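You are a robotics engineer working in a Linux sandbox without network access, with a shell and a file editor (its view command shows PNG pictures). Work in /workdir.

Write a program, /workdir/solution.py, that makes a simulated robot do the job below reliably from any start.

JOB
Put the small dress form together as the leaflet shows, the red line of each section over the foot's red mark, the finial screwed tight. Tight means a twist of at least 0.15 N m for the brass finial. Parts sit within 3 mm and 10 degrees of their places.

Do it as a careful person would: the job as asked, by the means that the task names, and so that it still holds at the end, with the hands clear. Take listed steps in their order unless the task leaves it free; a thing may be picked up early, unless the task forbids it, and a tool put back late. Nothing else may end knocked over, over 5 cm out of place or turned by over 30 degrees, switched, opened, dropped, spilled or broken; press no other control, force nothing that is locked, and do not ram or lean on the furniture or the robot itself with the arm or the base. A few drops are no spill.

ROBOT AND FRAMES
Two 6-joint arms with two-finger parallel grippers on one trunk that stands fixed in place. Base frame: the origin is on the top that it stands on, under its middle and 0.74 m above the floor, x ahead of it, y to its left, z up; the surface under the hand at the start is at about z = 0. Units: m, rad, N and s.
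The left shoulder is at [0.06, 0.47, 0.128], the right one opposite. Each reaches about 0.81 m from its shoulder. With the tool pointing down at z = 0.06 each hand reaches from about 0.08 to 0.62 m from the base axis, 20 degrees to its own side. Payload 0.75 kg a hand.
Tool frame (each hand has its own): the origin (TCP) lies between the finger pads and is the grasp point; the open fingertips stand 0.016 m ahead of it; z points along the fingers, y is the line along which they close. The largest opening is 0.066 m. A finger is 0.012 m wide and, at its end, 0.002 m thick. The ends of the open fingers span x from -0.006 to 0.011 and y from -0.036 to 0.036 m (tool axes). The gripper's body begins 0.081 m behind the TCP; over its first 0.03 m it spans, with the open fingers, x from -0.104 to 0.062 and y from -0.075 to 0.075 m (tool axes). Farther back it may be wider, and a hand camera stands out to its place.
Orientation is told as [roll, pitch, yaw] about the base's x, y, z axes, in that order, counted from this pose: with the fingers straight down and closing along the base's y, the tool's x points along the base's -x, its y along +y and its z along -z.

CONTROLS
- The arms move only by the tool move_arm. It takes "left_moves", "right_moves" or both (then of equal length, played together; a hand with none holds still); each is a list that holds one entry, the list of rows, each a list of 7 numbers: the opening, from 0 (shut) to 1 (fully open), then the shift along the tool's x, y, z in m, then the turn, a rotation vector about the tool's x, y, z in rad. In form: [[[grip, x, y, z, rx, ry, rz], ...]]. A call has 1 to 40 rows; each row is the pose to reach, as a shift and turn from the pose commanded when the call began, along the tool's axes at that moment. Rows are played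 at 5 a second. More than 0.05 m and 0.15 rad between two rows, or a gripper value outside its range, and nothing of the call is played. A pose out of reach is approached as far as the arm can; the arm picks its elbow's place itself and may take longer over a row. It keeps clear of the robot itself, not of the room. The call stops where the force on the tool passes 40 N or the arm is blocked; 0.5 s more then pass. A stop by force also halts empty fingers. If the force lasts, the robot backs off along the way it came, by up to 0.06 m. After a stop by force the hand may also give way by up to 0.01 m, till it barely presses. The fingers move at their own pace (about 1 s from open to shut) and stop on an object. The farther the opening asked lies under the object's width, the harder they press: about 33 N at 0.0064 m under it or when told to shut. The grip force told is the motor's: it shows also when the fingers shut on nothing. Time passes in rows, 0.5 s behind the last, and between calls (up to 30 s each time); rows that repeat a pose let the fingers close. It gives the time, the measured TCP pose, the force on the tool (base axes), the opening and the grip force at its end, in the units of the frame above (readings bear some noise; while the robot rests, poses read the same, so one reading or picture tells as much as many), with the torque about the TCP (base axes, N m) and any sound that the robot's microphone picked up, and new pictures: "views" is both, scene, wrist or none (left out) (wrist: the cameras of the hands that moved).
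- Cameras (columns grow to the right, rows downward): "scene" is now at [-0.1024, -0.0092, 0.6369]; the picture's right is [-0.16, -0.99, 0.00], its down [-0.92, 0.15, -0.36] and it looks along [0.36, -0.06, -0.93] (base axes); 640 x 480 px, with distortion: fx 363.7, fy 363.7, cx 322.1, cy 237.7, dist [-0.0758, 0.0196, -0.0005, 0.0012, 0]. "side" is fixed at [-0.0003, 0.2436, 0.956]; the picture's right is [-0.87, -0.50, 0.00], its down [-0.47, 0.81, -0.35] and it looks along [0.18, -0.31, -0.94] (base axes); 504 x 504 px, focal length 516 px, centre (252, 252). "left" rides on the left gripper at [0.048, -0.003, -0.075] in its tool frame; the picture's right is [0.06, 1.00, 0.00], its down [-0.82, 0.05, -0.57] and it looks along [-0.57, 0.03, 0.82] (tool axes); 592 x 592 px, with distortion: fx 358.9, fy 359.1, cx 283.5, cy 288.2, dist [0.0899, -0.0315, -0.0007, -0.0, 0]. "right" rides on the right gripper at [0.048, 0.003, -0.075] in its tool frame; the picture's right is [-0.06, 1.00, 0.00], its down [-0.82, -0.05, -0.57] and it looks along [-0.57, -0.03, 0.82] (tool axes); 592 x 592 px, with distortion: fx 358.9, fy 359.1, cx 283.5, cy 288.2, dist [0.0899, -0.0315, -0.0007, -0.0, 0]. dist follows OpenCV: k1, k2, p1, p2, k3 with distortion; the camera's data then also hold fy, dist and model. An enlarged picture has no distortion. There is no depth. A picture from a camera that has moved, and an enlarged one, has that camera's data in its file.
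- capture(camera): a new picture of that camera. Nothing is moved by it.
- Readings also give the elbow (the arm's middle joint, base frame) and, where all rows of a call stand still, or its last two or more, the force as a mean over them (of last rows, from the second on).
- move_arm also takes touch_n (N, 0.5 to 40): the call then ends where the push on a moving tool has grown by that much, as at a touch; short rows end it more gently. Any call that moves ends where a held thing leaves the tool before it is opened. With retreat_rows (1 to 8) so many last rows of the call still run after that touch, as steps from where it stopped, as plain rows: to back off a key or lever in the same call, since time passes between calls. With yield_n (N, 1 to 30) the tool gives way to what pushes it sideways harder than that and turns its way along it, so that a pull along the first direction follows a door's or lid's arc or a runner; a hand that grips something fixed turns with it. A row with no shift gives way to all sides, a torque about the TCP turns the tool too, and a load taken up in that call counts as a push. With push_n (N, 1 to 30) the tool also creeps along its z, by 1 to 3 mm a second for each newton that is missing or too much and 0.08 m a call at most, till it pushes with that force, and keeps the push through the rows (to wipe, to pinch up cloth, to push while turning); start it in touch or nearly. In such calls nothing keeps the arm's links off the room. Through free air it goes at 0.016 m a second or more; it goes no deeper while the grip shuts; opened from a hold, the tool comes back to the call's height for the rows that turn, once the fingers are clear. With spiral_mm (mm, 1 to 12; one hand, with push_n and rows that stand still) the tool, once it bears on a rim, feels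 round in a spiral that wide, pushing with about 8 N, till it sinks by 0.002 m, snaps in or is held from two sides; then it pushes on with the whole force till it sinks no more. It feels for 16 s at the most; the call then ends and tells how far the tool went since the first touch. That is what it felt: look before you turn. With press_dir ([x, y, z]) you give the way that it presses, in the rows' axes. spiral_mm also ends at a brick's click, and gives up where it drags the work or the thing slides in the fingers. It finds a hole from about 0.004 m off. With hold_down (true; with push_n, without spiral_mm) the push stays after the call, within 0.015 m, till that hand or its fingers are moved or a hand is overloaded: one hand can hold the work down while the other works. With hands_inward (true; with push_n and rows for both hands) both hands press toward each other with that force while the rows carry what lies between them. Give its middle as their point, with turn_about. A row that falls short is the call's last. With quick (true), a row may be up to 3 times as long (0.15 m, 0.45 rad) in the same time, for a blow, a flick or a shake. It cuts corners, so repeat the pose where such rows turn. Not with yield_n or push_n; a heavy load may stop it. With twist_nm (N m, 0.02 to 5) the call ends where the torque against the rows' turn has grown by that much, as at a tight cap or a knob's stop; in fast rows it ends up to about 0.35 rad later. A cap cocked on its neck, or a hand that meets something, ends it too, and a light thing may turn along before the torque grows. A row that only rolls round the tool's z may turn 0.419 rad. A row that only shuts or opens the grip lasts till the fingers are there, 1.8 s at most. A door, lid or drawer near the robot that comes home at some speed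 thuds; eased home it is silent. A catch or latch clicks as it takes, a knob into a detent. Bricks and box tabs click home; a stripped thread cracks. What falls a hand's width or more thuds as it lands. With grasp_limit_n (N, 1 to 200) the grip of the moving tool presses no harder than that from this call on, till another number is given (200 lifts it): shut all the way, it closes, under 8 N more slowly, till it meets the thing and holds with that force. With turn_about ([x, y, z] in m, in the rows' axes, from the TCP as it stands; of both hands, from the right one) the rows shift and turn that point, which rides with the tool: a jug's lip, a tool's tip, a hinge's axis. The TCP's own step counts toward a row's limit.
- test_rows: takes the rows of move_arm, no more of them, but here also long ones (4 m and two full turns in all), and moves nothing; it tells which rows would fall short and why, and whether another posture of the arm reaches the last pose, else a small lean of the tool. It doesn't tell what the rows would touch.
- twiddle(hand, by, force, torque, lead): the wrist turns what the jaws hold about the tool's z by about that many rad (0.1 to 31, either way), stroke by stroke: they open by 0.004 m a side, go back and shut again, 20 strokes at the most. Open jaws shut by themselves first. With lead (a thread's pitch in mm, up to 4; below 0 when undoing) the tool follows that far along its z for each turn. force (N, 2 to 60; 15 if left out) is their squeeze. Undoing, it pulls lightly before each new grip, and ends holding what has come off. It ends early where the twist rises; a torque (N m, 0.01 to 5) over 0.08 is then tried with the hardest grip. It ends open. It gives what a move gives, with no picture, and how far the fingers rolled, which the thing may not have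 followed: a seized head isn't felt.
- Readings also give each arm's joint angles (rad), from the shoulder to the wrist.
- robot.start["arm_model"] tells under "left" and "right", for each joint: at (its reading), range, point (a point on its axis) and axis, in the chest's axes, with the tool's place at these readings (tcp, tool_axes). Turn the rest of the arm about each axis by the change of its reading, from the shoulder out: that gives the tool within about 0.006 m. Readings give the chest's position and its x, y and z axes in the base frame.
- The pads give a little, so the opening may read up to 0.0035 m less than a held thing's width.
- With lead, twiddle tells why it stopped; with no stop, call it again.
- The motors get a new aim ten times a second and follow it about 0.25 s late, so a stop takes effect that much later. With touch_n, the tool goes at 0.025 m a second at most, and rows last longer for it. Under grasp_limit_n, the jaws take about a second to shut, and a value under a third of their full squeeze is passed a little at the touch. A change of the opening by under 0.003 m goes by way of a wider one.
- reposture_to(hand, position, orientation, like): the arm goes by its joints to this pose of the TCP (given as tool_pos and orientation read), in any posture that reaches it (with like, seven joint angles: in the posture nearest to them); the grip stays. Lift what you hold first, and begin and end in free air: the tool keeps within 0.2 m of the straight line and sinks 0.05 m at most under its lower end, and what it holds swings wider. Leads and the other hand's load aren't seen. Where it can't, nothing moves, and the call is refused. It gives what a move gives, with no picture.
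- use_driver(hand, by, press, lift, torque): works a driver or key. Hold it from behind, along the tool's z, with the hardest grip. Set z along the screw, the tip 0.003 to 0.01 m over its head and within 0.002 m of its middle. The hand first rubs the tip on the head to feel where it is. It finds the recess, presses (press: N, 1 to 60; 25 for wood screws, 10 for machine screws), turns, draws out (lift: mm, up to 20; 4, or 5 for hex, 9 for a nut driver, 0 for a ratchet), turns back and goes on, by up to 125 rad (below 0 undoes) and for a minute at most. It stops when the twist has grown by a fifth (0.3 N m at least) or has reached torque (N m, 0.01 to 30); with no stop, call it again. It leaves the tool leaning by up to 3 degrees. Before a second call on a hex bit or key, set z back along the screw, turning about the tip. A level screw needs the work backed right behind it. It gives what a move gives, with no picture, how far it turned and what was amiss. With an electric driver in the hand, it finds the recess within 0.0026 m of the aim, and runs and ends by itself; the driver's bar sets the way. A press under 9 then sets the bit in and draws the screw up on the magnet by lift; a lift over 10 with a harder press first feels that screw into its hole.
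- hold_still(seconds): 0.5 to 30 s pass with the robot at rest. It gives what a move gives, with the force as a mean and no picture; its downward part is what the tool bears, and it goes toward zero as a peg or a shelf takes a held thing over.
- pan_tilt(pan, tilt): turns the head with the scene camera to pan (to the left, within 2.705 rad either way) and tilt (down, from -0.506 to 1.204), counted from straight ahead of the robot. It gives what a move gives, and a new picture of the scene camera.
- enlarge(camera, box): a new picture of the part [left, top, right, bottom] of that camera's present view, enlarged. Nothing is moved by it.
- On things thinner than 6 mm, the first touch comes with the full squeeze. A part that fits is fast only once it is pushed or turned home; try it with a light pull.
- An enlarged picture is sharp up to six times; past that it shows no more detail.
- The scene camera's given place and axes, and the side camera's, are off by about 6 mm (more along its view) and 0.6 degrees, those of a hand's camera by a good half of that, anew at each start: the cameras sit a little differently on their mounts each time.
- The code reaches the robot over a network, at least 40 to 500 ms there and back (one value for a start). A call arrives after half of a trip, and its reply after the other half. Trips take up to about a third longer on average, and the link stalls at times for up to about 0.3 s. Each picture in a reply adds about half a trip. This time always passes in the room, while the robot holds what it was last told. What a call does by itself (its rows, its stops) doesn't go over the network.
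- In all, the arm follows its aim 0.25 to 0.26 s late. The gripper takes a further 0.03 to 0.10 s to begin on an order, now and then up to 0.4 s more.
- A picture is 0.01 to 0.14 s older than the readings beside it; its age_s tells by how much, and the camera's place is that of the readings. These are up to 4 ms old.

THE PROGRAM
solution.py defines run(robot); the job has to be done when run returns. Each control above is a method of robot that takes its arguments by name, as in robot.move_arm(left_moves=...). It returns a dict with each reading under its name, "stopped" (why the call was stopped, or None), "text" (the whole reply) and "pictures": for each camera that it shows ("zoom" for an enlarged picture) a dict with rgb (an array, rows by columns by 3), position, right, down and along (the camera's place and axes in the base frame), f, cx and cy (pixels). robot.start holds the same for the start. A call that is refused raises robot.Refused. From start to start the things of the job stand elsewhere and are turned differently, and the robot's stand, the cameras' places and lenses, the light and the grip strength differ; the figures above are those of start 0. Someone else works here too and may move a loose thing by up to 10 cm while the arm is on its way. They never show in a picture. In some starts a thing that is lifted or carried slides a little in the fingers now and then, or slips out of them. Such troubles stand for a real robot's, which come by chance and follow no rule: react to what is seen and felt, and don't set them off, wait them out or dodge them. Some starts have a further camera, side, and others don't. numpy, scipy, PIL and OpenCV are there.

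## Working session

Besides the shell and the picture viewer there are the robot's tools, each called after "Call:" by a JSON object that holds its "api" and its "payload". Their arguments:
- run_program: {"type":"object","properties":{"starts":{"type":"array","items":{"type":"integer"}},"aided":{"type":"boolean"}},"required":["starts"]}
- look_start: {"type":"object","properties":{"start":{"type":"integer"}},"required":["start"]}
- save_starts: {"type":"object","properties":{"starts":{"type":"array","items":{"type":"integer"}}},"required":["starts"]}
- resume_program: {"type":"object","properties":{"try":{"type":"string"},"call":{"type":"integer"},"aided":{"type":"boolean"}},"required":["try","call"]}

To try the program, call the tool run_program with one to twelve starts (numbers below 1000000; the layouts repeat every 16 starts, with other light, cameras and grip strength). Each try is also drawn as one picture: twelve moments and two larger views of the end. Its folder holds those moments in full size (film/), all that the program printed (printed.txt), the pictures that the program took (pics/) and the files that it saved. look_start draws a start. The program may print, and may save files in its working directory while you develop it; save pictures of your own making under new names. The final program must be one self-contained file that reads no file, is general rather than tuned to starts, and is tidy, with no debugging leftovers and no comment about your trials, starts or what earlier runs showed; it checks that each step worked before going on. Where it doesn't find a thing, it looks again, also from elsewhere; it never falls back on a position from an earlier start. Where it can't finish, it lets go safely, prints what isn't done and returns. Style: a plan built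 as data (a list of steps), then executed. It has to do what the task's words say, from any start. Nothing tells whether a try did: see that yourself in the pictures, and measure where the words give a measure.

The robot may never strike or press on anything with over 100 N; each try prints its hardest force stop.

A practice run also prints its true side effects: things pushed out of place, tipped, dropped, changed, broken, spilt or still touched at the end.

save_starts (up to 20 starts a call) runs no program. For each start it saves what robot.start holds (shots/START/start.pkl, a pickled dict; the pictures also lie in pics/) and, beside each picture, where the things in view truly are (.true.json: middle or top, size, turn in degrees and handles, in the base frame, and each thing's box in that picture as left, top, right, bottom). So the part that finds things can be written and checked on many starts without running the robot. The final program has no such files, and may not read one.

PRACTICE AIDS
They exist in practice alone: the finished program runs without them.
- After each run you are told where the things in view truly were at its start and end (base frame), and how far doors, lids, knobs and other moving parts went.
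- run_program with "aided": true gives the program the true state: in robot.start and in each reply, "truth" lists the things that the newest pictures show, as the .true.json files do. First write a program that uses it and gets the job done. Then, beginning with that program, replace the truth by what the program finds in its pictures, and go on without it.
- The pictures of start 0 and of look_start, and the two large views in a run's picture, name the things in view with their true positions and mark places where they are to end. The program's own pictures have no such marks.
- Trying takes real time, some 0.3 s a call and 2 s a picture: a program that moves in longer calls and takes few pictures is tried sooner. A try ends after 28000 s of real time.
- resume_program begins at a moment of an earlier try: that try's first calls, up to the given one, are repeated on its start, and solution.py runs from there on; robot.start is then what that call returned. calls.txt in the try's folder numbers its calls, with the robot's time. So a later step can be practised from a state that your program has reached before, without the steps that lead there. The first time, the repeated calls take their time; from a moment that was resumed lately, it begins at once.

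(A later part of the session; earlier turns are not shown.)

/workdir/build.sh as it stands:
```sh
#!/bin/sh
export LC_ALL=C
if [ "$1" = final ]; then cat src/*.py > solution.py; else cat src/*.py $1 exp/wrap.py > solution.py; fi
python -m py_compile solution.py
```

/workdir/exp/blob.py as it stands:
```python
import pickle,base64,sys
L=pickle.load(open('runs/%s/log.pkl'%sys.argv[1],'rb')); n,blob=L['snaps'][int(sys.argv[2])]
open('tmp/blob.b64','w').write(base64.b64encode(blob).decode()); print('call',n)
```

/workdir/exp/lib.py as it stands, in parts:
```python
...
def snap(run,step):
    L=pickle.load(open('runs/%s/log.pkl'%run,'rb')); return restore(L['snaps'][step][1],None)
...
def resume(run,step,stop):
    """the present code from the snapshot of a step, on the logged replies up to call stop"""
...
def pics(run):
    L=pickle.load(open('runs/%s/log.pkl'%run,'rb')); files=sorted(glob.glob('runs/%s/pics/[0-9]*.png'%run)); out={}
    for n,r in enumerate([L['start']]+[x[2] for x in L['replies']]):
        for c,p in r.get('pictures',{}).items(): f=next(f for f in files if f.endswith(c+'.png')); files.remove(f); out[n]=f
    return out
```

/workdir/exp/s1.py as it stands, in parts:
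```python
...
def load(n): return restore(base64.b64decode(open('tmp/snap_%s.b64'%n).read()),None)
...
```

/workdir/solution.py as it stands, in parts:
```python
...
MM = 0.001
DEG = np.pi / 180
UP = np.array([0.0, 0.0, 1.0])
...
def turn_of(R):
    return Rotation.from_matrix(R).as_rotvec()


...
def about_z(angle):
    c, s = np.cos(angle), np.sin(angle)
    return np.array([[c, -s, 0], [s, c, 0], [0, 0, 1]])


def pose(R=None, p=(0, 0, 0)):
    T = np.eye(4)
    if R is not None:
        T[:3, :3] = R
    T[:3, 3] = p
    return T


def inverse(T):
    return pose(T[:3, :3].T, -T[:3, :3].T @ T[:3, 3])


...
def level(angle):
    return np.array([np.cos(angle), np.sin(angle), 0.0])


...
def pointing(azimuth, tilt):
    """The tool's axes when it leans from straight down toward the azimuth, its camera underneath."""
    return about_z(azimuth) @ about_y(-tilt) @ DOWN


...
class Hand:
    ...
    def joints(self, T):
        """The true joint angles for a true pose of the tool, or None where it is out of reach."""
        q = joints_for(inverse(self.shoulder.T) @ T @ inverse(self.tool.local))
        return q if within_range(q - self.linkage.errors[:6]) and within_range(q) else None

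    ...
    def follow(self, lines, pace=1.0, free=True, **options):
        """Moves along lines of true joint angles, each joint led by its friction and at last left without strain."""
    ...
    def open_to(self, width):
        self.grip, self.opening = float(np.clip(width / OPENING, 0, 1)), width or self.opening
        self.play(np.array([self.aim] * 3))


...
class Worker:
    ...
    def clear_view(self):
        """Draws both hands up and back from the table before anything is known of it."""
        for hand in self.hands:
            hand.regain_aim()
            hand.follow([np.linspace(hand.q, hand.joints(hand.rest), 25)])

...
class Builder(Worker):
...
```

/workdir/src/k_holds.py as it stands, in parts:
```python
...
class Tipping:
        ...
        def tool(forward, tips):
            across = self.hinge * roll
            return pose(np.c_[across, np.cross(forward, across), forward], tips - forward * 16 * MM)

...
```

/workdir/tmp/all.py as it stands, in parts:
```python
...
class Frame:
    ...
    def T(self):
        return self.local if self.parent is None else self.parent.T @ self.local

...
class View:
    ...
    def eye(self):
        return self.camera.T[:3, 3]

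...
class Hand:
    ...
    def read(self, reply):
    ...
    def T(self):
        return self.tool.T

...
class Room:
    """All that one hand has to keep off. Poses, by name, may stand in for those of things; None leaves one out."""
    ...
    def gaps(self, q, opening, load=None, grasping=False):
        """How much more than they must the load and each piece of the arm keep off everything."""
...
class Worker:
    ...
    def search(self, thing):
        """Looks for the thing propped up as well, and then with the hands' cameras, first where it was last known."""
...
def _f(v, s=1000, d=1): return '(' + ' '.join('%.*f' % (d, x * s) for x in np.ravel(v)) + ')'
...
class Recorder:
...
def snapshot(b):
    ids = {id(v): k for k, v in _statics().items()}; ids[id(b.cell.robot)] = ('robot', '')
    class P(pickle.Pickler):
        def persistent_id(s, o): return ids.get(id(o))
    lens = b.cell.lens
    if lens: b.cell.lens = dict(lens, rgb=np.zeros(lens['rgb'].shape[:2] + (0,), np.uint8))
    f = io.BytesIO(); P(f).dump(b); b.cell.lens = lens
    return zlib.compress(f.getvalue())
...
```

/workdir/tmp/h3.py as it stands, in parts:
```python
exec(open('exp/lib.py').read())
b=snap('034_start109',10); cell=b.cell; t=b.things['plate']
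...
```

```bash
cd /workdir && export LC_ALL=C && n=$(grep -n "FIT bust" runs/037_start120/notes.txt | head -1 | cut -d: -f1); tail -n +$n runs/037_start120/notes.txt | awk '!/ see / || $4 ~ /bust/' | grep -v "BRING_WITHIN\|awkward\|CHECK_TABLE\| cast " | cut -c1-125 | head -150
```

```text
216 FIT bust 1252s
218    see scene bust True 0.88 n109 d0.3 (0.0 0.0 -0.0)(0.0 0.0 0.0)
218 FETCH bust 1256s
218 STAND_UP bust 1256s
218  choose bust left angle 45 (-1.4 -4.2 27.4) direct
218 PICK  bust  1257s
218 APPROACH  bust 1257s
219   grip left 66.0 -> 65.7
220   move left 1 to (243 215 75) err (-0.8 -0.7 0.5)(0.1 -0.0 0.3) F (-0 1 0)
221    see hand bust True 0.89 n189 d0.5 (0.3 0.0 0.1)(-0.0 0.0 0.0)
222   move left 1 to (205 212 36) err (0.3 0.9 0.6)(-0.0 -0.1 -0.0) F (-2 2 -1)
223   move left 1 to (205 211 35) err (0.2 -0.3 -0.6)(0.1 0.1 0.1) F (2 -2 -1)
224   grip left 0.0 -> 52.8
225   move left 1 to (205 212 74) err (-0.1 0.5 -0.8)(0.0 0.2 -0.1) F (1 -0 -1)
226    see hand bust True 0.91 n152 d1.9 (0.1 0.4 0.0)(-0.5 0.4 -1.1)
226 SLIDE_ON left bust 1287s
226 BRING_OVER left bust  1287s
227   move left 2 to (186 -58 334) err (-2.9 1.1 3.7)(-0.3 0.2 -0.1) F (-2 0 1)
227 LINE_UP left bust 1304s
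228    see hand bust True 0.55 n34 d1.1 first 0.05 (1.1 6.8 12.8)(23.2 2.1 -1.5)
229    see scene bust False 0.13 n188 d1.7 (0.6 0.5 -1.7)(1.9 -2.7 5.6)
231   move left 1 to (186 -75 307) err (-2.7 -1.2 -1.8)(0.1 0.5 -0.2) F (-2 0 -0)
232   move left 1 to (186 -75 307) err (-2.4 -1.2 -1.5)(0.2 0.2 -0.0) F (-1 -1 0)
232 LINE_UP left bust 1328s
233    see hand bust None 0.41 n65 d2.0 first 0.35 (0.2 -5.3 -12.4)(9.1 -1.8 -0.1)
233 TROUBLE the bust isn't seen in the fingers
233 RECOVER 1330s
233 PUT_BACK left 1330s
234 move_arm STOPPED stopped in row 22 (left hand): the held thing left the tool; the commanded pose is now the measured one
234 TROUBLE the left hand was stopped in row 22 (left hand): the held thing left the tool; the commanded pose is now the meas
234 LET_GO left 1346s
235   grip left 66.0 -> 66.0
236   move left 1 to (279 126 205) err (1.4 -1.8 8.0)(-1.1 -0.9 0.5) F (1 0 -1)
237   move left 1 to (326 472 278) err (-3.5 2.4 0.5)(-1.4 -1.2 0.3) F (0 -1 -0)
238 FIT bust 1361s
246    cand bust 0.51
247   find bust False (261 105 171) tilt 38
247 SEARCH bust 1389s
253    cand bust 0.51
254   find bust False (261 105 171) tilt 38
255   move left 1 to (205 197 146) err (1.3 0.7 -1.5)(0.3 -0.0 0.2) F (0 0 -1)
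256    cand bust 0.74
256    see hand bust True 0.88 n106 d1.4 (0.0 -0.0 -0.0)(-0.0 -0.0 -0.0)
256   find bust True (258 153 32) tilt 114
257   move left 1 to (330 469 279) err (0.3 -1.0 1.2)(-0.0 -0.4 -0.2) F (1 -0 1)
257 FETCH bust 1471s
257 STAND_UP bust 1471s
257 HELP_UP bust 1471s
257 MAKE_ROOM bust  1472s
257 PUSH bust  1484s
257   push left (225.5 105.3 28.6) (0.7 0.2 -0.7) (40.0 69.3 0.0)
258   grip left 0.0 -> 0.0
260   move left 2 to (188 96 69) err (0.3 1.0 1.1)(-0.2 0.1 0.2) F (0 2 -1)
261    see hand bust True 0.85 n101 d0.8 (0.0 -0.4 -0.7)(0.9 -2.0 0.9)
262   move left 1 to (227 104 27) err (0.5 -0.1 0.7)(-0.1 -0.2 0.0) F (0 3 -0)
263   move left 1 to (270 180 25) err (-0.2 -1.0 -1.0)(-0.1 0.1 0.0) F (-0 -0 -1)
264   move left 1 to (272 182 26) err (1.2 0.3 -0.5)(-0.0 0.1 0.2) F (0 1 -1)
265   move left 1 to (241 170 51) err (-0.4 0.7 -1.5)(0.3 0.0 0.1) F (-0 2 -1)
267   move left 2 to (329 470 279) err (-0.5 0.3 0.8)(0.2 -0.2 0.0) F (1 0 0)
268   grip left 66.0 -> 66.0
276    cand bust 0.32
277   find bust False (299 223 31) tilt 113
277 SEARCH bust 1581s
283    cand bust 0.34
284   find bust False (299 223 31) tilt 113
285   move left 1 to (220 295 147) err (0.3 -0.4 -0.2)(-0.1 -0.2 -0.1) F (1 -1 -1)
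286    cand bust 0.81
286   find bust True (311 193 30) tilt 118
287   move left 1 to (330 470 277) err (0.1 -0.0 -0.9)(-0.0 0.0 -0.1) F (-1 -0 -1)
288   move left 1 to (255 139 133) err (-0.2 2.0 -3.3)(0.6 0.3 -0.1) F (-1 0 -2)
289    front bust 0
289    see hand bust True 0.89 n162 d1.6 (-0.2 -1.1 -0.7)(-0.2 0.3 0.3)
290   move left 1 to (330 469 280) err (0.1 -0.5 2.0)(-0.1 -0.4 0.0) F (0 -0 0)
290 HELP_UP bust 1658s
290 MAKE_ROOM bust  1658s
290 PUSH bust  1660s
290   push left (325.1 140.9 18.6) (0.1 0.7 -0.7) (-3.9 14.5 0.0)
291   grip left 0.0 -> 0.0
293   move left 2 to (323 102 61) err (1.0 -0.1 3.5)(-0.3 -0.3 0.2) F (-2 3 0)
294    front bust -1
294    see hand bust True 0.77 n96 d0.8 (0.3 0.0 0.1)(0.0 -0.6 0.0)
295   move left 1 to (326 141 17) err (0.2 0.2 -1.9)(0.3 0.2 0.1) F (0 -0 -1)
296   move left 1 to (325 141 17) err (-0.6 0.2 -1.3)(0.0 0.1 -0.1) F (-1 2 -1)
297   move left 1 to (326 141 19) err (0.7 0.5 0.2)(0.0 -0.2 0.2) F (2 -2 -0)
298   move left 1 to (319 163 19) err (-0.8 0.1 0.0)(-0.1 -0.1 -0.1) F (-0 -0 -1)
299   move left 1 to (319 163 20) err (-0.4 -0.4 0.9)(-0.1 -0.0 -0.1) F (-1 1 -1)
300   move left 1 to (318 129 50) err (0.5 -0.7 1.7)(-0.5 -0.1 -0.0) F (-0 3 -1)
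302   move left 2 to (330 470 278) err (0.4 -0.2 0.3)(0.0 -0.1 -0.0) F (1 1 2)
303   grip left 66.0 -> 66.0
311    cand bust 0.33
312   find bust False (307 206 30) tilt 118
312 SEARCH bust 1746s
318    cand bust 0.33
319   find bust False (307 206 30) tilt 118
320   move left 1 to (229 281 148) err (0.4 0.4 0.4)(-0.2 -0.3 -0.1) F (0 -1 1)
321    cand bust 0.50
321   find bust False (307 206 30) tilt 118
322   move left 1 to (331 469 276) err (0.5 -0.8 -2.4)(-0.1 0.3 -0.2) F (-1 -1 -1)
323   move left 1 to (244 313 148) err (0.8 0.1 1.0)(-0.1 -0.1 -0.0) F (-1 1 -0)
324    cand bust 0.46
324   find bust False (307 206 30) tilt 118
325   move left 1 to (330 470 277) err (0.3 -0.1 -0.6)(-0.1 0.1 0.0) F (-0 -0 -0)
326   move left 1 to (271 89 149) err (0.3 -0.4 1.5)(-0.0 -0.1 -0.0) F (-1 2 -1)
327    cand bust 0.20
327   find bust False (307 206 30) tilt 118
328   move left 1 to (331 470 278) err (1.0 0.2 -0.2)(0.0 -0.1 -0.1) F (1 -0 0)
329   move right 2 to (344 -106 148) err (0.4 1.6 1.8)(0.2 -0.1 -0.1) F (-1 -1 0)
330    cand bust 0.50
330   find bust False (307 206 30) tilt 118
331   move right 1 to (330 -468 277) err (-0.1 1.8 -1.2)(0.1 0.3 -0.2) F (0 1 0)
332   move left 1 to (45 285 179) err (-0.5 0.1 -0.1)(0.4 0.0 0.3) F (-0 -0 -1)
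333    cand bust 0.03
333   find bust False (307 206 30) tilt 118
334   move left 1 to (330 470 279) err (-0.4 -0.1 1.2)(0.1 -0.4 -0.2) F (-0 1 0)
335   move left 1 to (45 108 146) err (-1.3 0.7 -1.0)(0.1 -0.2 0.2) F (0 -1 0)
336    cand bust 0.28
336   find bust False (307 207 30) tilt 118
337   move left 1 to (330 471 278) err (-0.2 0.8 0.0)(-0.1 -0.2 -0.2) F (0 -0 0)
338   move right 2 to (49 -107 147) err (1.7 0.6 1.3)(0.1 0.0 -0.0) F (0 -1 1)
339    cand bust 0.43
339   find bust False (307 207 30) tilt 118
340   move right 2 to (330 -469 278) err (0.0 0.6 0.2)(0.2 0.3 0.1) F (2 -0 0)
341   move right 1 to (242 -314 146) err (-0.7 0.3 -0.1)(0.1 -0.2 -0.1) F (-1 -0 -2)
342    cand bust 0.17
342   find bust False (307 207 30) tilt 118
343   move right 1 to (330 -468 279) err (-0.4 1.8 0.6)(0.1 -0.0 0.2) F (0 -0 -0)
344   move right 1 to (47 -285 179) err (0.8 1.1 0.6)(-0.1 0.3 -0.1) F (1 2 1)
345    cand bust 0.34
345   find bust False (307 207 30) tilt 118
346   move right 1 to (331 -470 277) err (1.0 -0.4 -1.5)(-0.0 0.1 0.2) F (-1 -1 -1)
346 TROUBLE the bust isn't found
346 RECOVER 1974s
346 FIT bust 1974s
354    cand bust 0.34
355   find bust False (307 207 30) tilt 118
355 SEARCH bust 2012s
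361    cand bust 0.31
362   find bust False (307 207 30) tilt 118
363   move left 1 to (228 282 148) err (-0.6 0.7 0.7)(-0.1 -0.1 -0.0) F (1 0 1)
364    cand bust 0.55
364    front bust 0
364    see hand bust True 0.82 n98 d1.8 first 0.78 (-0.0 -0.1 -0.1)(-0.2 0.2 0.0)
364   find bust True (311 215 33) tilt 120
365   move left 1 to (332 469 277) err (2.1 -1.0 -1.3)(-0.0 0.3 -0.1) F (-1 -1 -2)
366   move left 1 to (250 166 140) err (0.4 0.2 1.0)(0.1 -0.0 -0.1) F (-0 0 -1)
367    front bust 4
367    see hand bust True 0.86 n164 d1.0 (1.8 -2.1 -3.2)(-0.3 -1.1 0.3)
368   move left 1 to (329 471 278) err (-1.0 1.3 -0.1)(-0.1 0.0 0.2) F (0 0 1)
368 FETCH bust 2077s
368 STAND_UP bust 2077s
```

View /workdir/runs/037_start120/film.png

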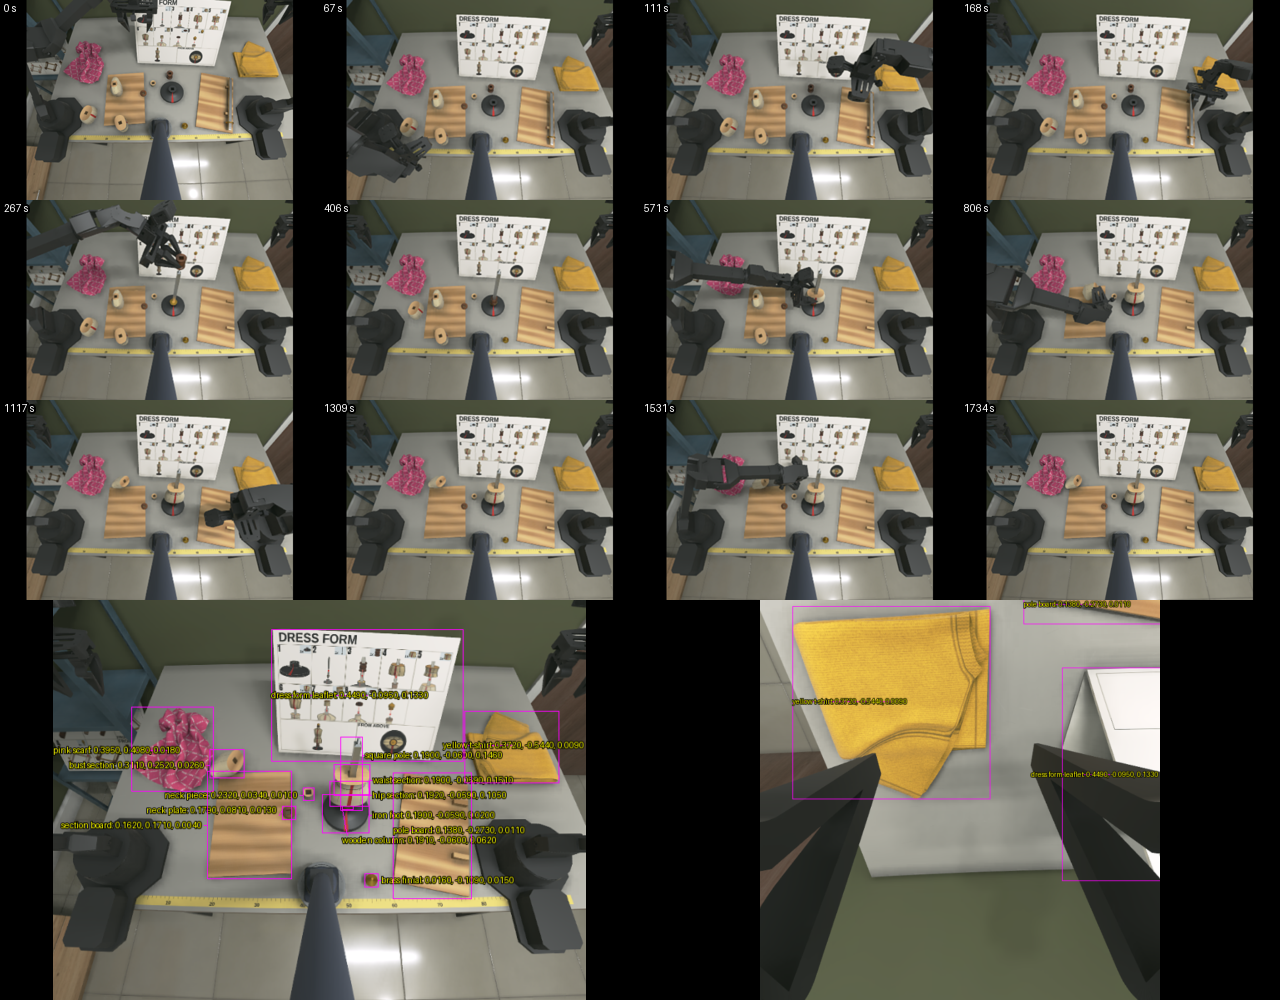

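```bash
cd /workdir && export LC_ALL=C OMP_NUM_THREADS=1 && ./build.sh && cat > tmp/v1.py <<'E'
exec(open('exp/lib.py').read())
import sys
run=sys.argv[1]; P=pics(run); ims=[]
for n in map(int,sys.argv[2:]):
    im=cv2.imread(P[n]); im=cv2.resize(im,(int(im.shape[1]*430/im.shape[0]),430)); cv2.putText(im,str(n),(5,20),0,0.7,(0,0,255),2); ims.append(im)
rows=[ims[i:i+3] for i in range(0,len(ims),3)]; W=max(sum(i.shape[1] for i in r) for r in rows)
cv2.imwrite('tmp/v.png',np.vstack([np.pad(np.hstack(r),((0,0),(0,W-sum(i.shape[1] for i in r)),(0,0))) for r in rows]))
E
python tmp/v1.py 037_start120 226 228 233 256 289 367; n=$(grep -n "^368 HELP_UP" runs/037_start120/notes.txt | head -1 | cut -d: -f1); tail -n +$n runs/037_start120/notes.txt | grep -E "HELP|MAKE|SPIN|TIP|push |find bust True|TROUBLE" | head -30 | cut -c1-120
```

```text
368 HELP_UP bust 2077s
368 MAKE_ROOM bust  2077s
368   push left (312.5 161.3 20.5) (0.0 0.7 -0.7) (0.0 15.0 0.0)
406   find bust True (319 222 31) tilt 122
410 HELP_UP bust 2294s
410 MAKE_ROOM bust  2294s
410   push left (378.8 238.4 22.1) (-0.7 -0.2 -0.7) (-14.5 -3.9 0.0)
413 TROUBLE the bust isn't where it was
437   find bust True (315 235 30) tilt 119
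441 HELP_UP bust 2439s
441 MAKE_ROOM bust  2439s
441   push left (352.0 270.4 22.5) (-0.3 -0.3 -0.9) (-10.6 -10.6 0.0)
468   find bust True (311 215 29) tilt 118
472 HELP_UP bust 2562s
472 MAKE_ROOM bust  2562s
472   push left (311.7 162.8 18.7) (0.2 0.7 -0.7) (0.0 15.0 0.0)
492   find bust True (314 233 28) tilt 120
495 HELP_UP bust 2647s
495 MAKE_ROOM bust  2647s
495   push left (314.3 182.2 18.9) (0.0 0.7 -0.7) (0.0 15.0 0.0)
524   find bust True (315 254 26) tilt 119
528 HELP_UP bust 2799s
528 MAKE_ROOM bust  2799s
528 TROUBLE the bust can't be pushed to a better place
533 HELP_UP bust 2821s
533 MAKE_ROOM bust  2821s
533 TROUBLE the bust can't be pushed to a better place
535 HELP_UP bust 2830s
535 MAKE_ROOM bust  2830s
535 TROUBLE the bust can't be pushed to a better place
```

View /workdir/tmp/v.png

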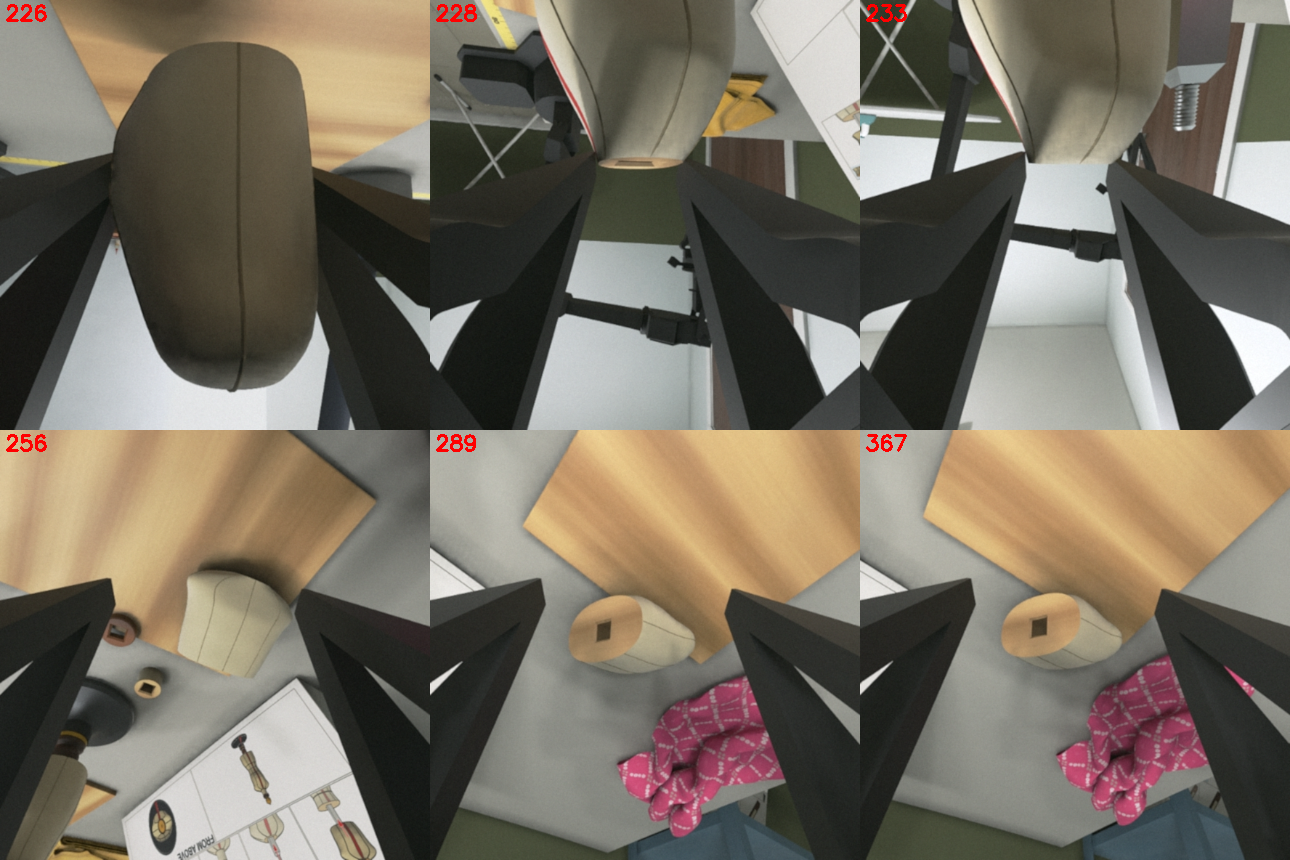

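```bash
cd /workdir && export LC_ALL=C OMP_NUM_THREADS=1; n=$(grep -n "FIT column" runs/037_start122/notes.txt | head -1 | cut -d: -f1); tail -n +$n runs/037_start122/notes.txt | awk '!/ see / || $4 ~ /column/' | grep -v "BRING_WITHIN\|awkward\|CHECK_TABLE\| cast " | cut -c1-125 | head -48; python - <<'E'
import pickle
for run,a,b in (('037_start120',224,236),):
    L=pickle.load(open('runs/%s/log.pkl'%run,'rb'))
    print([(n+1,L['replies'][n][0][:4],L['replies'][n][2].get('left_grip_width'),L['replies'][n][2].get('clock')) for n in range(a,b) if L['replies'][n][0]=='move_arm'])
E
n=$(grep -n "FIT bust" runs/037_start129/notes.txt | head -1 | cut -d: -f1); tail -n +$n runs/037_start129/notes.txt | awk '!/ see / || $4 ~ /bust/' | grep -v "BRING_WITHIN\|awkward\|CHECK_TABLE\| cast " | cut -c1-125 | head -60 | tail -42; ls runs/037_start122/pics/*zoom.png | tail -14 | head -4
```

```text
 69 FIT column 432s
 71    see scene column True 0.76 n63 d0.5 (-0.0 -0.0 -0.1)(-0.0 -0.0 -0.0)
 71 FETCH column 437s
 71 STAND_UP column 438s
 71  choose column right angle 56 (-3.2 0.9 21.2) direct
 71 PICK  column  464s
 71 APPROACH  column 464s
 72   grip right 50.0 -> 50.0
 74   move right 2 to (129 17 54) err (0.2 -1.1 2.1)(-0.0 0.0 0.1) F (1 1 -0)
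 75    see hand column True 0.78 n196 d1.5 first 0.78 (-0.4 0.9 0.5)(0.1 0.0 0.0)
 76   move right 1 to (128 20 52) err (0.1 1.2 -0.4)(0.2 -0.1 -0.0) F (0 1 -1)
 77   move right 1 to (116 62 21) err (-0.2 -0.6 -0.2)(0.0 0.1 -0.0) F (-0 1 -0)
 78   grip right 0.0 -> 30.6
 79   move right 1 to (116 62 60) err (-0.4 -0.1 -1.7)(-0.1 -0.1 0.2) F (-0 1 -0)
 80    see hand column True 0.75 n139 d1.9 first 0.75 (-0.0 -0.6 0.7)(-0.1 -0.0 0.0)
 80 SLIDE_ON right column 503s
 80 BRING_OVER right column  503s
 81 move_arm STOPPED stopped in row 22 (right hand): the held thing left the tool; the commanded pose is now the measured one
 81 TROUBLE the right hand was stopped in row 22 (right hand): the held thing left the tool; the commanded pose is now the me
 81 RECOVER 514s
 81 LET_GO right 514s
 82   grip right 66.0 -> 65.5
 83   move right 1 to (226 -49 389) err (2.5 4.6 -9.7)(-0.6 1.0 -0.4) F (-1 1 0)
 84   move right 1 to (326 -469 275) err (-3.9 0.9 -3.2)(-0.8 0.5 -0.3) F (-2 0 0)
 85 FIT column 528s
 93    cand column 0.53
 94    see scene column True 0.68 n129 d3.0 first 0.64 (0.0 0.0 -0.1)(-0.5 0.3 0.0)
 94   find column True (34 46 15) tilt 89
 94 FETCH column 548s
 94 STAND_UP column 548s
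 94  choose NONE
 94 MAKE_ROOM column  583s
 94 PUSH column  622s
 94 TROUBLE the column can't be pushed to a better place
 94 RECOVER 640s
 94 FIT column 640s
 96    see scene column True 0.60 n36 d1.9 (-0.1 -0.1 -0.2)(-1.1 0.7 -0.3)
 96 FETCH column 668s
 96 STAND_UP column 669s
 96  choose NONE
 96 MAKE_ROOM column  691s
 96 PUSH column  707s
 96 TROUBLE the column can't be pushed to a better place
 96 RECOVER 716s
 96 FIT column 716s
 98    see scene column True 0.52 n36 d1.8 (-0.0 -0.0 -0.3)(-0.6 0.4 -0.2)
 98 FETCH column 745s
 98 STAND_UP column 746s
[(225, 'move', 0.0528, 691.4), (227, 'move', 0.0297, 700.2), (231, 'move', 0.0297, 706.8), (232, 'move', 0.0297, 709.0), (234, 'move', 0.0, 716.7), (235, 'move', 0.066, 719.0), (236, 'move', 0.066, 722.0)]
177   find bust True (17 327 37) tilt 0
178   move left 1 to (-1 347 168) err (0.7 -0.3 2.1)(-0.6 -0.1 0.2) F (0 -0 1)
179    see hand bust True 0.81 n175 d1.2 (0.1 -0.5 0.9)(-0.1 -0.0 0.1)
180   move left 1 to (329 469 277) err (-1.2 -0.5 -1.4)(0.1 0.2 -0.0) F (1 -0 2)
180  choose bust left angle -30 (1.0 -4.2 27.7) (142 216 8)
180 PICK  bust  909s
180 APPROACH  bust 909s
181   grip left 66.0 -> 66.0
182   move left 2 to (-7 313 75) err (0.6 1.2 -0.4)(-0.1 0.2 0.1) F (-0 0 2)
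183    see hand bust True 0.83 n322 d0.9 (0.4 -0.7 0.9)(0.0 0.1 -0.2)
184   move left 1 to (-7 312 75) err (-0.3 0.5 -0.7)(0.3 -0.0 -0.3) F (-1 1 -1)
185   move left 1 to (17 324 29) err (0.5 -1.9 0.5)(0.0 -0.3 0.2) F (-0 -4 -0)
186   move left 1 to (16 327 27) err (-0.1 0.8 -0.9)(0.1 0.1 -0.2) F (-1 -2 -1)
187   move left 1 to (16 326 29) err (-0.1 -0.2 0.9)(-0.2 0.2 0.1) F (-1 -1 0)
188   move left 1 to (16 326 27) err (-0.5 -0.1 -0.4)(0.0 0.1 0.2) F (-0 1 -0)
189   grip left 0.0 -> 53.0
190   move left 1 to (15 326 68) err (-0.5 0.4 0.2)(-0.1 0.2 -0.0) F (0 -2 -2)
191    see hand bust True 0.83 n324 d1.9 first 0.15 (0.8 1.7 -24.2)(-0.1 -0.1 -1.3)
191 SET_DOWN left  953s
192   move left 1 to (138 218 99) err (0.0 0.2 -0.1)(0.2 0.0 -0.3) F (0 0 -1)
193    see hand bust True 0.83 n316 d1.1 (-0.4 0.4 -1.3)(-2.1 -1.2 0.2)
194   move left 1 to (138 217 65) err (-0.2 0.4 -0.7)(-0.2 0.0 0.3) F (0 1 -1)
195   move left 1 to (138 216 62) err (-0.3 -0.0 1.8)(0.1 0.0 -0.2) F (-0 1 4)
195 LET_GO left 971s
196   grip left 66.0 -> 66.0
197   move left 1 to (117 200 109) err (1.0 -0.3 -0.2)(0.0 -0.2 -0.1) F (0 0 -0)
198    see hand bust True 0.95 n275 d2.5 (-0.0 -0.6 0.1)(-0.2 -0.1 -0.0)
199   move left 1 to (329 469 277) err (-0.8 -0.4 -0.9)(-0.1 -0.0 0.1) F (-1 0 -0)
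201    see scene bust True 0.90 n115 d0.6 (0.1 0.1 -0.1)(-0.0 -0.0 0.0)
201  choose bust left angle 45 (-1.4 -4.2 27.4) direct
201 PICK  bust  995s
201 APPROACH  bust 995s
202   grip left 66.0 -> 66.0
203   move left 1 to (175 239 75) err (0.1 -0.6 0.2)(-0.0 0.1 -0.3) F (1 -1 -0)
204    see hand bust True 0.83 n160 d0.7 (-1.0 -0.3 -0.2)(0.0 0.1 0.1)
205   move left 1 to (142 221 36) err (1.2 0.4 0.2)(-0.3 0.0 -0.1) F (2 0 -0)
206   move left 1 to (141 220 35) err (-0.1 -0.6 -0.2)(-0.2 -0.1 -0.0) F (1 -1 -1)
207   grip left 0.0 -> 53.0
208   move left 1 to (140 220 76) err (-0.2 -0.0 0.8)(-0.1 -0.1 0.1) F (1 -0 -0)
209    see hand bust False 0.49 n133 d1.9 first 0.15 (1.3 -1.2 -31.3)(0.1 -3.0 0.5)
209 TROUBLE the bust isn't seen in the fingers
209 RECOVER 1026s
runs/037_start122/pics/128_zoom.png
runs/037_start122/pics/130_zoom.png
runs/037_start122/pics/131_zoom.png
runs/037_start122/pics/133_zoom.png
```

View /workdir/runs/037_start122/film.png

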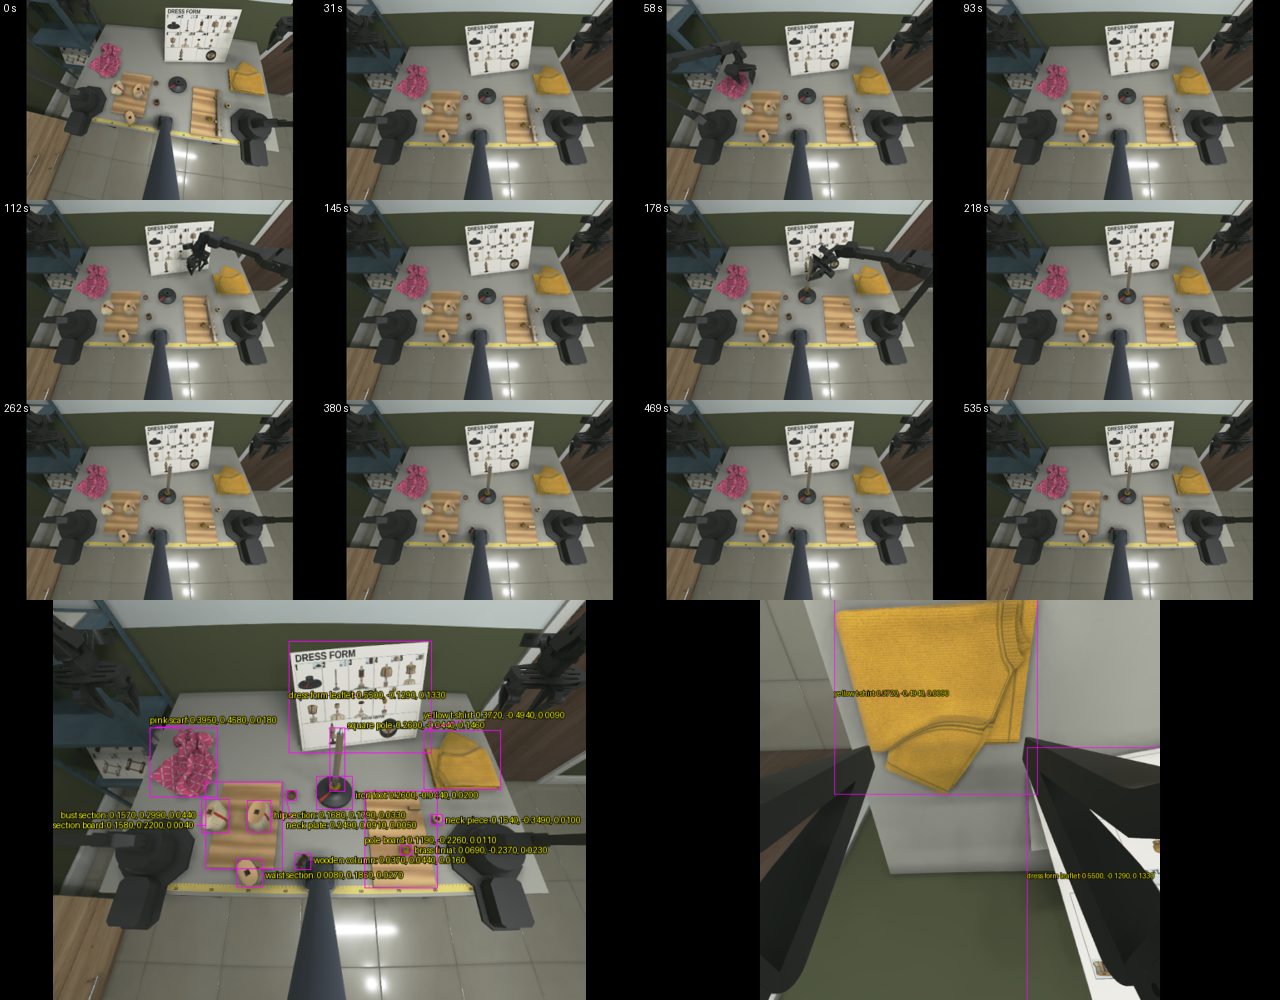

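```bash
cd /workdir && export LC_ALL=C OMP_NUM_THREADS=1; cat > tmp/v2.py <<'E'
exec(open('exp/lib.py').read())
P=pics('037_start122'); a=cv2.imread(P[94]); print(a.shape,P[94])
b=cv2.imread(P[90]); c=cv2.imread(P[75])
f=lambda im:cv2.resize(im,(int(im.shape[1]*480/im.shape[0]),480))
cv2.imwrite('tmp/v.png',np.clip(np.hstack([f(a),f(b)])*1.5,0,255).astype(np.uint8))
import pickle
L=pickle.load(open('runs/037_start129/log.pkl','rb'))
print([(n+1,L['replies'][n][2].get('left_grip_width')) for n in range(188,215) if L['replies'][n][0]=='move_arm'])
E
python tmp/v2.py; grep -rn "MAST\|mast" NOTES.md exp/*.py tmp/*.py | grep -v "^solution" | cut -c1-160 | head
```

```text
(480, 640, 3) runs/037_start122/pics/118_zoom.png
[(189, 0.053), (190, 0.0512), (192, 0.05), (194, 0.05), (195, 0.05), (196, 0.066), (197, 0.066), (199, 0.066), (202, 0.066), (203, 0.066), (205, 0.066), (206, 0.066), (207, 0.053), (208, 0.0442), (210, 0.0442), (211, 0.0442), (212, 0.066), (213, 0.066), (214, 0.066)]
exp/s3.py:14:trees={True:cKDTree(apply(base,PEDESTAL.cloud)),False:cKDTree(MAST.cloud)}
exp/s3.py:24:    print('ped' if P else 'mast',len(rows))
exp/t6.py:5:    v=View(p,Frame(told_pose(p))); items=[(MAST,np.eye(4))]
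tmp/all.py:898:# What the robot keeps its own arms off: each pedestal, from its shoulder, and the head's mast.
tmp/all.py:900:MAST = Shape([Lathe([(0, 60), (16, 60)]), block((-42, 42), (-42, 42), (0, 58)),
tmp/all.py:1164:        own += [(PEDESTAL, hand.base, 4 * MM), (MAST, np.eye(4), 4 * MM)]
tmp/all.py:1266:        return [(MAST, np.eye(4)), *rests] + [(PEDESTAL, hand.base) for hand in self.hands]
```

View /workdir/tmp/v.png

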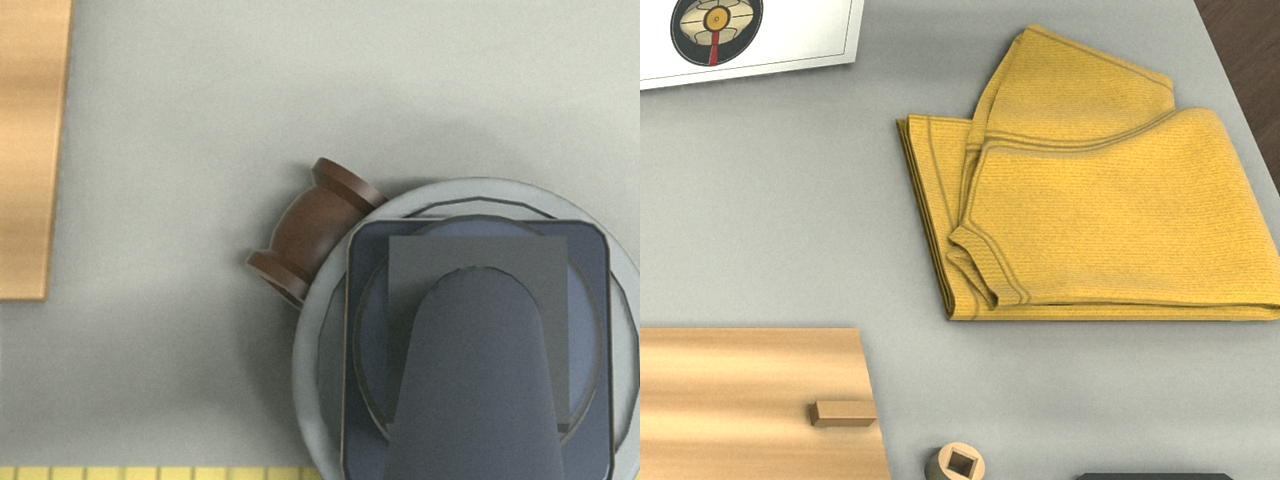

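```bash
cd /workdir && export LC_ALL=C OMP_NUM_THREADS=1; cat exp/s3.py; python exp/blob.py 037_start122 5; cat > tmp/h4.py <<'E'
exec(open('exp/lib.py').read())
b=resume('037_start122',5,94)
t=b.things['column']; print(t.found,_f(t.middle),_f(t.T[:3,2],1,2))
open('tmp/blob.b64','w').write(base64.b64encode(snapshot(b)).decode())
E
time python tmp/h4.py
```

```text
exec(open('exp/replay.py').read())
import re,collections
out=pickle.load(open('runs/014_start1/keep.pkl','rb'))
print(out[0][2].keys())
print(collections.Counter(re.sub(r'[-\d.]+','#',o[2]['text'])[:150] for o in out).most_common(6))
L=pickle.load(open('runs/014_start1/log.pkl','rb'))
base=pose(None,np.array(L['start']['chest position'])+np.array(L['start']['arm_model']['left']['point'][1]))
data=[]
for ped,Ts,r in out:
    m=re.search(r'row (\d+): the arm would meet',r['text']); f=re.search(r'rows? (\d+)',r['text'])
    if m and int(f.group(1))>1: data.append((ped,Ts,int(f.group(1))-1))
    elif not f: data.append((ped,Ts,len(Ts)))
pickle.dump((base,data),open('tmp/keep.pkl','wb'))
trees={True:cKDTree(apply(base,PEDESTAL.cloud)),False:cKDTree(MAST.cloud)}
def pieces(T):
    q=joints_for(inverse(base)@T); links=[base@t for t in link_poses(q)]
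    return [apply(links[l],s.cloud) for l,s,m in BODY]+[np.vstack([apply(links[3]@pose(None,(0,side*OPENING/2,0)),s.cloud) for side,s in FINGERS.items()])]
for P in (True,False):
    rows=[]
    for ped,Ts,n in data:
        if ped==P and n<len(Ts):
            d=[trees[P].query(X)[0].min() for X in pieces(Ts[n])]; d[0]=1 if P else d[0]; rows.append(d)
    rows=np.array(rows)*1000; k=rows.argmin(1)
    print('ped' if P else 'mast',len(rows))
    for j in range(5):
        if (k==j).any(): print(' piece',j,(k==j).sum(),np.percentile(rows[k==j,j],[0,10,50,90,100]).round(0))
call 69
Trying to slide on the column: the right hand was stopped in row 22 (right hand): the held thing left the tool; the commanded pose is now the measured one.
Trying to slide on the column: the column can't be pushed to a better place.
True (34.1 46.1 15.0) (0.82 -0.57 0.02)
real	0m33.446s
user	0m33.187s
sys	0m0.340s
```

```bash
cd /workdir && export LC_ALL=C OMP_NUM_THREADS=1; cp tmp/blob.b64 tmp/blob122.b64; cat > tmp/probe.py <<'E'
def run(robot):
    b=Builder(robot); b.clear_view(); hand=b.hands[0]; out=[]
    hand.follow([np.linspace(hand.q,hand.joints(pose(pointing(-130*DEG,30*DEG),[0.12,0.12,0.2])),25)])
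    for w in (50,0):
      hand.open_to(w*MM)
      for around in (0,25,50,90):
        for z in (6,16,30):
          for aside,tilt,roll in ((0,45,0),(0,45,180),(0,30,0),(0,30,180),(0,15,180),(0,45,90),(0,45,-90),(45,45,0),(45,45,180),(45,45,90),(45,45,-90)):
            if w and abs(roll)==90 or w==0 and z==6: continue
            R=pointing((around+180+aside)*DEG,tilt*DEG)@about_z(roll*DEG)
            rs=np.arange(110,31,-2); Ts=[pose(R,(level(around*DEG)*r+UP*z-R[:,2]*16)*MM) for r in rs]
            if hand.joints(Ts[0]) is None or hand.joints(Ts[-1]) is None: continue
            rows=[[w/66,*A[:3,3].tolist(),*turn_of(A[:3,:3]).tolist()] for A in inverse(hand.aim)@np.array(Ts)]
            try: t=robot.test_rows(left_moves=[rows])['text']
            except robot.Refused as e: t='REF '+str(e)
            out.append((w,around,z,aside,tilt,roll,Ts,t))
    import pickle; pickle.dump(out,open('probe.pkl','wb'))
E
cat src/*.py tmp/probe.py > solution.py
```

```text
(no output)
```

Call:
{"api": "run_program", "payload": {"starts": [1], "aided": true}}

```text
start 1: the program ran to its end; ended at 57 s after 159 calls; force stops 0; side effects: none; picture: runs/038_start1/film.png
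truly, at the start (base frame, m): iron foot middle [0.19, -0.076, 0.02], turned -91.0 degrees; square pole middle [0.17, -0.336, 0.028], turned 94.0 degrees; wooden column middle [0.328, -0.132, 0.018], turned 52.0 degrees; hip section middle [0.345, 0.112, 0.031], turned -9.0 degrees; waist section middle [0.154, 0.091, 0.029], turned -9.0 degrees; bust section middle [0.074, 0.333, 0.036], turned -153.0 degrees; neck piece middle [0.11, -0.255, 0.018], turned 14.0 degrees; neck plate middle [0.24, 0.051, 0.005], turned -119.0 degrees; brass finial middle [0.074, -0.076, 0.015], turned 180.0 degrees; pink scarf middle [0.395, 0.408, 0.018], its own corners [[0.434, 0.383, 0.001], [0.495, 0.49, 0.001], [0.3, 0.501, 0.001], [0.266, 0.341, 0.001]], 37% lying open; yellow t-shirt middle [0.372, -0.544, 0.009], its own corners (two of the hem, then the upper outer ends) [[0.438, -0.423, 0.002], [0.431, -0.425, 0.016], [0.509, -0.525, 0.009], [0.518, -0.535, 0.01]], the middle of its top edge [0.276, -0.447, 0.023], 32% lying open; dress form leaflet middle [0.528, -0.174, 0.133], turned -110.0 degrees; pole board middle [0.167, -0.276, 0.011], turned -86.0 degrees; section board middle [0.203, 0.171, 0.004], turned -97.0 degrees
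truly, at the end (base frame, m): iron foot middle [0.19, -0.076, 0.02], turned -91.0 degrees; square pole middle [0.17, -0.336, 0.028], turned 94.0 degrees; wooden column middle [0.328, -0.132, 0.018], turned 52.0 degrees; hip section middle [0.345, 0.112, 0.031], turned -9.0 degrees; waist section middle [0.154, 0.091, 0.029], turned -9.0 degrees; bust section middle [0.074, 0.333, 0.036], turned -153.0 degrees; neck piece middle [0.11, -0.255, 0.018], turned 14.0 degrees; neck plate middle [0.24, 0.051, 0.005], turned -119.0 degrees; brass finial middle [0.074, -0.076, 0.015], turned 180.0 degrees; section board middle [0.203, 0.171, 0.004], turned -97.0 degrees; yellow t-shirt middle [0.372, -0.544, 0.009], its own corners (two of the hem, then the upper outer ends) [[0.438, -0.423, 0.002], [0.431, -0.425, 0.016], [0.509, -0.525, 0.009], [0.518, -0.535, 0.01]], the middle of its top edge [0.276, -0.447, 0.023], 32% lying open; pole board middle [0.167, -0.276, 0.011], turned -86.0 degrees; dress form leaflet middle [0.528, -0.174, 0.133], turned -110.0 degrees; pink scarf middle [0.395, 0.408, 0.018], its own corners [[0.434, 0.383, 0.001], [0.495, 0.49, 0.001], [0.3, 0.501, 0.001], [0.266, 0.341, 0.001]], 37% lying open
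```

```bash
cd /workdir && export LC_ALL=C OMP_NUM_THREADS=1; ./build.sh; cat > tmp/h5.py <<'E'
exec(open('exp/lib.py').read())
import re,collections
o=pickle.load(open(glob.glob('runs/038*/probe.pkl')[0],'rb'))
b=snap('037_start122',5); hand=b.hands[0]; hand.linkage.errors[:]=0; hand.shoulder.local=hand.base; hand.tool.local=np.eye(4); room=Room(b.cell,hand)
d=collections.OrderedDict()
for w,around,z,aside,tilt,roll,Ts,t in o:
    m=re.search(r'rows? (\d+)',t); n=int(m.group(1))-1 if m else 40
    mine=next((k for k,T in enumerate(Ts) if list(room.gaps(hand.joints(T),w*MM))[-1]<0),40)
    d.setdefault((w,aside,tilt,roll),{})[around,z]='%3d/%3d'%(112-2*n,112-2*mine)
keys=sorted({k for v in d.values() for k in v}); print(' '*18,' '.join('%7s'%('%d,%d'%k) for k in keys))
for k,v in d.items(): print('%-18s'%str(k),' '.join(v.get(x,'      -') for x in keys))
print(o[3][-1][:300])
E
python tmp/h5.py
```

```text
                       0,6    0,16    0,30    25,6   25,16   25,30    50,6   50,16   50,30    90,6   90,16   90,30
(50, 0, 45, 0)      36/ 64  42/ 62  48/ 52  36/ 64  44/ 62  48/ 58  36/ 64  44/ 62  48/ 48 112/ 64 112/ 62       -
(50, 0, 45, 180)    40/ 66  48/ 64  54/ 54  40/ 66  46/ 64  54/ 62 112/ 66 112/ 64 112/ 50  40/ 66  48/ 64       -
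(50, 0, 30, 0)      42/ 66  46/ 66  48/ 52  42/ 66  46/ 66  48/ 60  42/ 66  46/ 66  48/ 48  52/ 68  52/ 68  50/ 68
(50, 0, 30, 180)    46/ 68  52/ 66  54/ 54  46/ 68  50/ 66  56/ 64 112/ 68 112/ 66 112/ 50  46/ 68  52/ 66  54/ 54
(50, 0, 15, 180)    52/ 68  54/ 68  56/ 58  52/ 68  54/ 68  56/ 66 112/ 68 112/ 68 112/ 56       -       -       -
(50, 45, 45, 0)     62/ 86  66/ 82  70/ 70  62/ 86  66/ 82  70/ 82       -       -       -  62/ 86  66/ 82  70/ 70
(50, 45, 45, 180)   66/ 88  70/ 84  74/ 70 112/ 88 112/ 84 112/ 84  66/ 88  72/ 84       -  66/ 88  70/ 84  74/ 70
(0, 0, 45, 0)            -  48/ 66  54/ 52       -  48/ 66  54/ 58       -  48/ 66  54/ 66       - 112/ 66       -
(0, 0, 45, 180)          -  54/ 68  60/ 54       -  56/ 68  60/ 60       - 112/ 68 112/ 68       -  54/ 68       -
(0, 0, 30, 0)            -  52/ 70  54/ 52       -  52/ 70  56/ 58       -  52/ 70  56/ 68       -  52/ 70  56/ 68
(0, 0, 30, 180)          -  56/ 70  60/ 54       -  58/ 70  60/ 60       - 112/ 70 112/ 70       -  58/ 70  60/ 54
(0, 0, 15, 180)          -  60/ 74  62/ 58       -  60/ 74  62/ 66       - 112/ 76 112/ 74       -       -       -
(0, 0, 45, 90)           - 112/ 66 112/ 48       - 112/ 66 112/ 54       - 112/ 68 112/ 68       - 112/ 66       -
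(0, 0, 45, -90)          -  48/ 66  52/ 48       -  48/ 66  54/ 56       -  48/ 68  54/ 68       - 112/ 66       -
(0, 45, 45, 0)           -  52/ 68  54/ 52       -  52/ 68  56/ 60       -       -       -       -  54/ 68  56/ 52
(0, 45, 45, 180)         -  56/ 70  58/ 54       - 112/ 70 112/ 60       -  56/ 70       -       -  56/ 70  58/ 54
(0, 45, 45, 90)          - 112/ 70 112/ 52       - 112/ 70 112/ 64       -  52/ 70       -       -  54/ 70  56/ 52
(0, 45, 45, -90)         -  56/ 72  60/ 54       -  56/ 72  60/ 66       - 112/ 72       -       - 112/ 72 112/ 54
left hand would fall short: row 34, 35, 36, 37, 38, 39, 40 (row 34: the arm would meet the robot's body; short by 0.004 m and 0.0 rad; no clear posture reaches the last pose from here)
```

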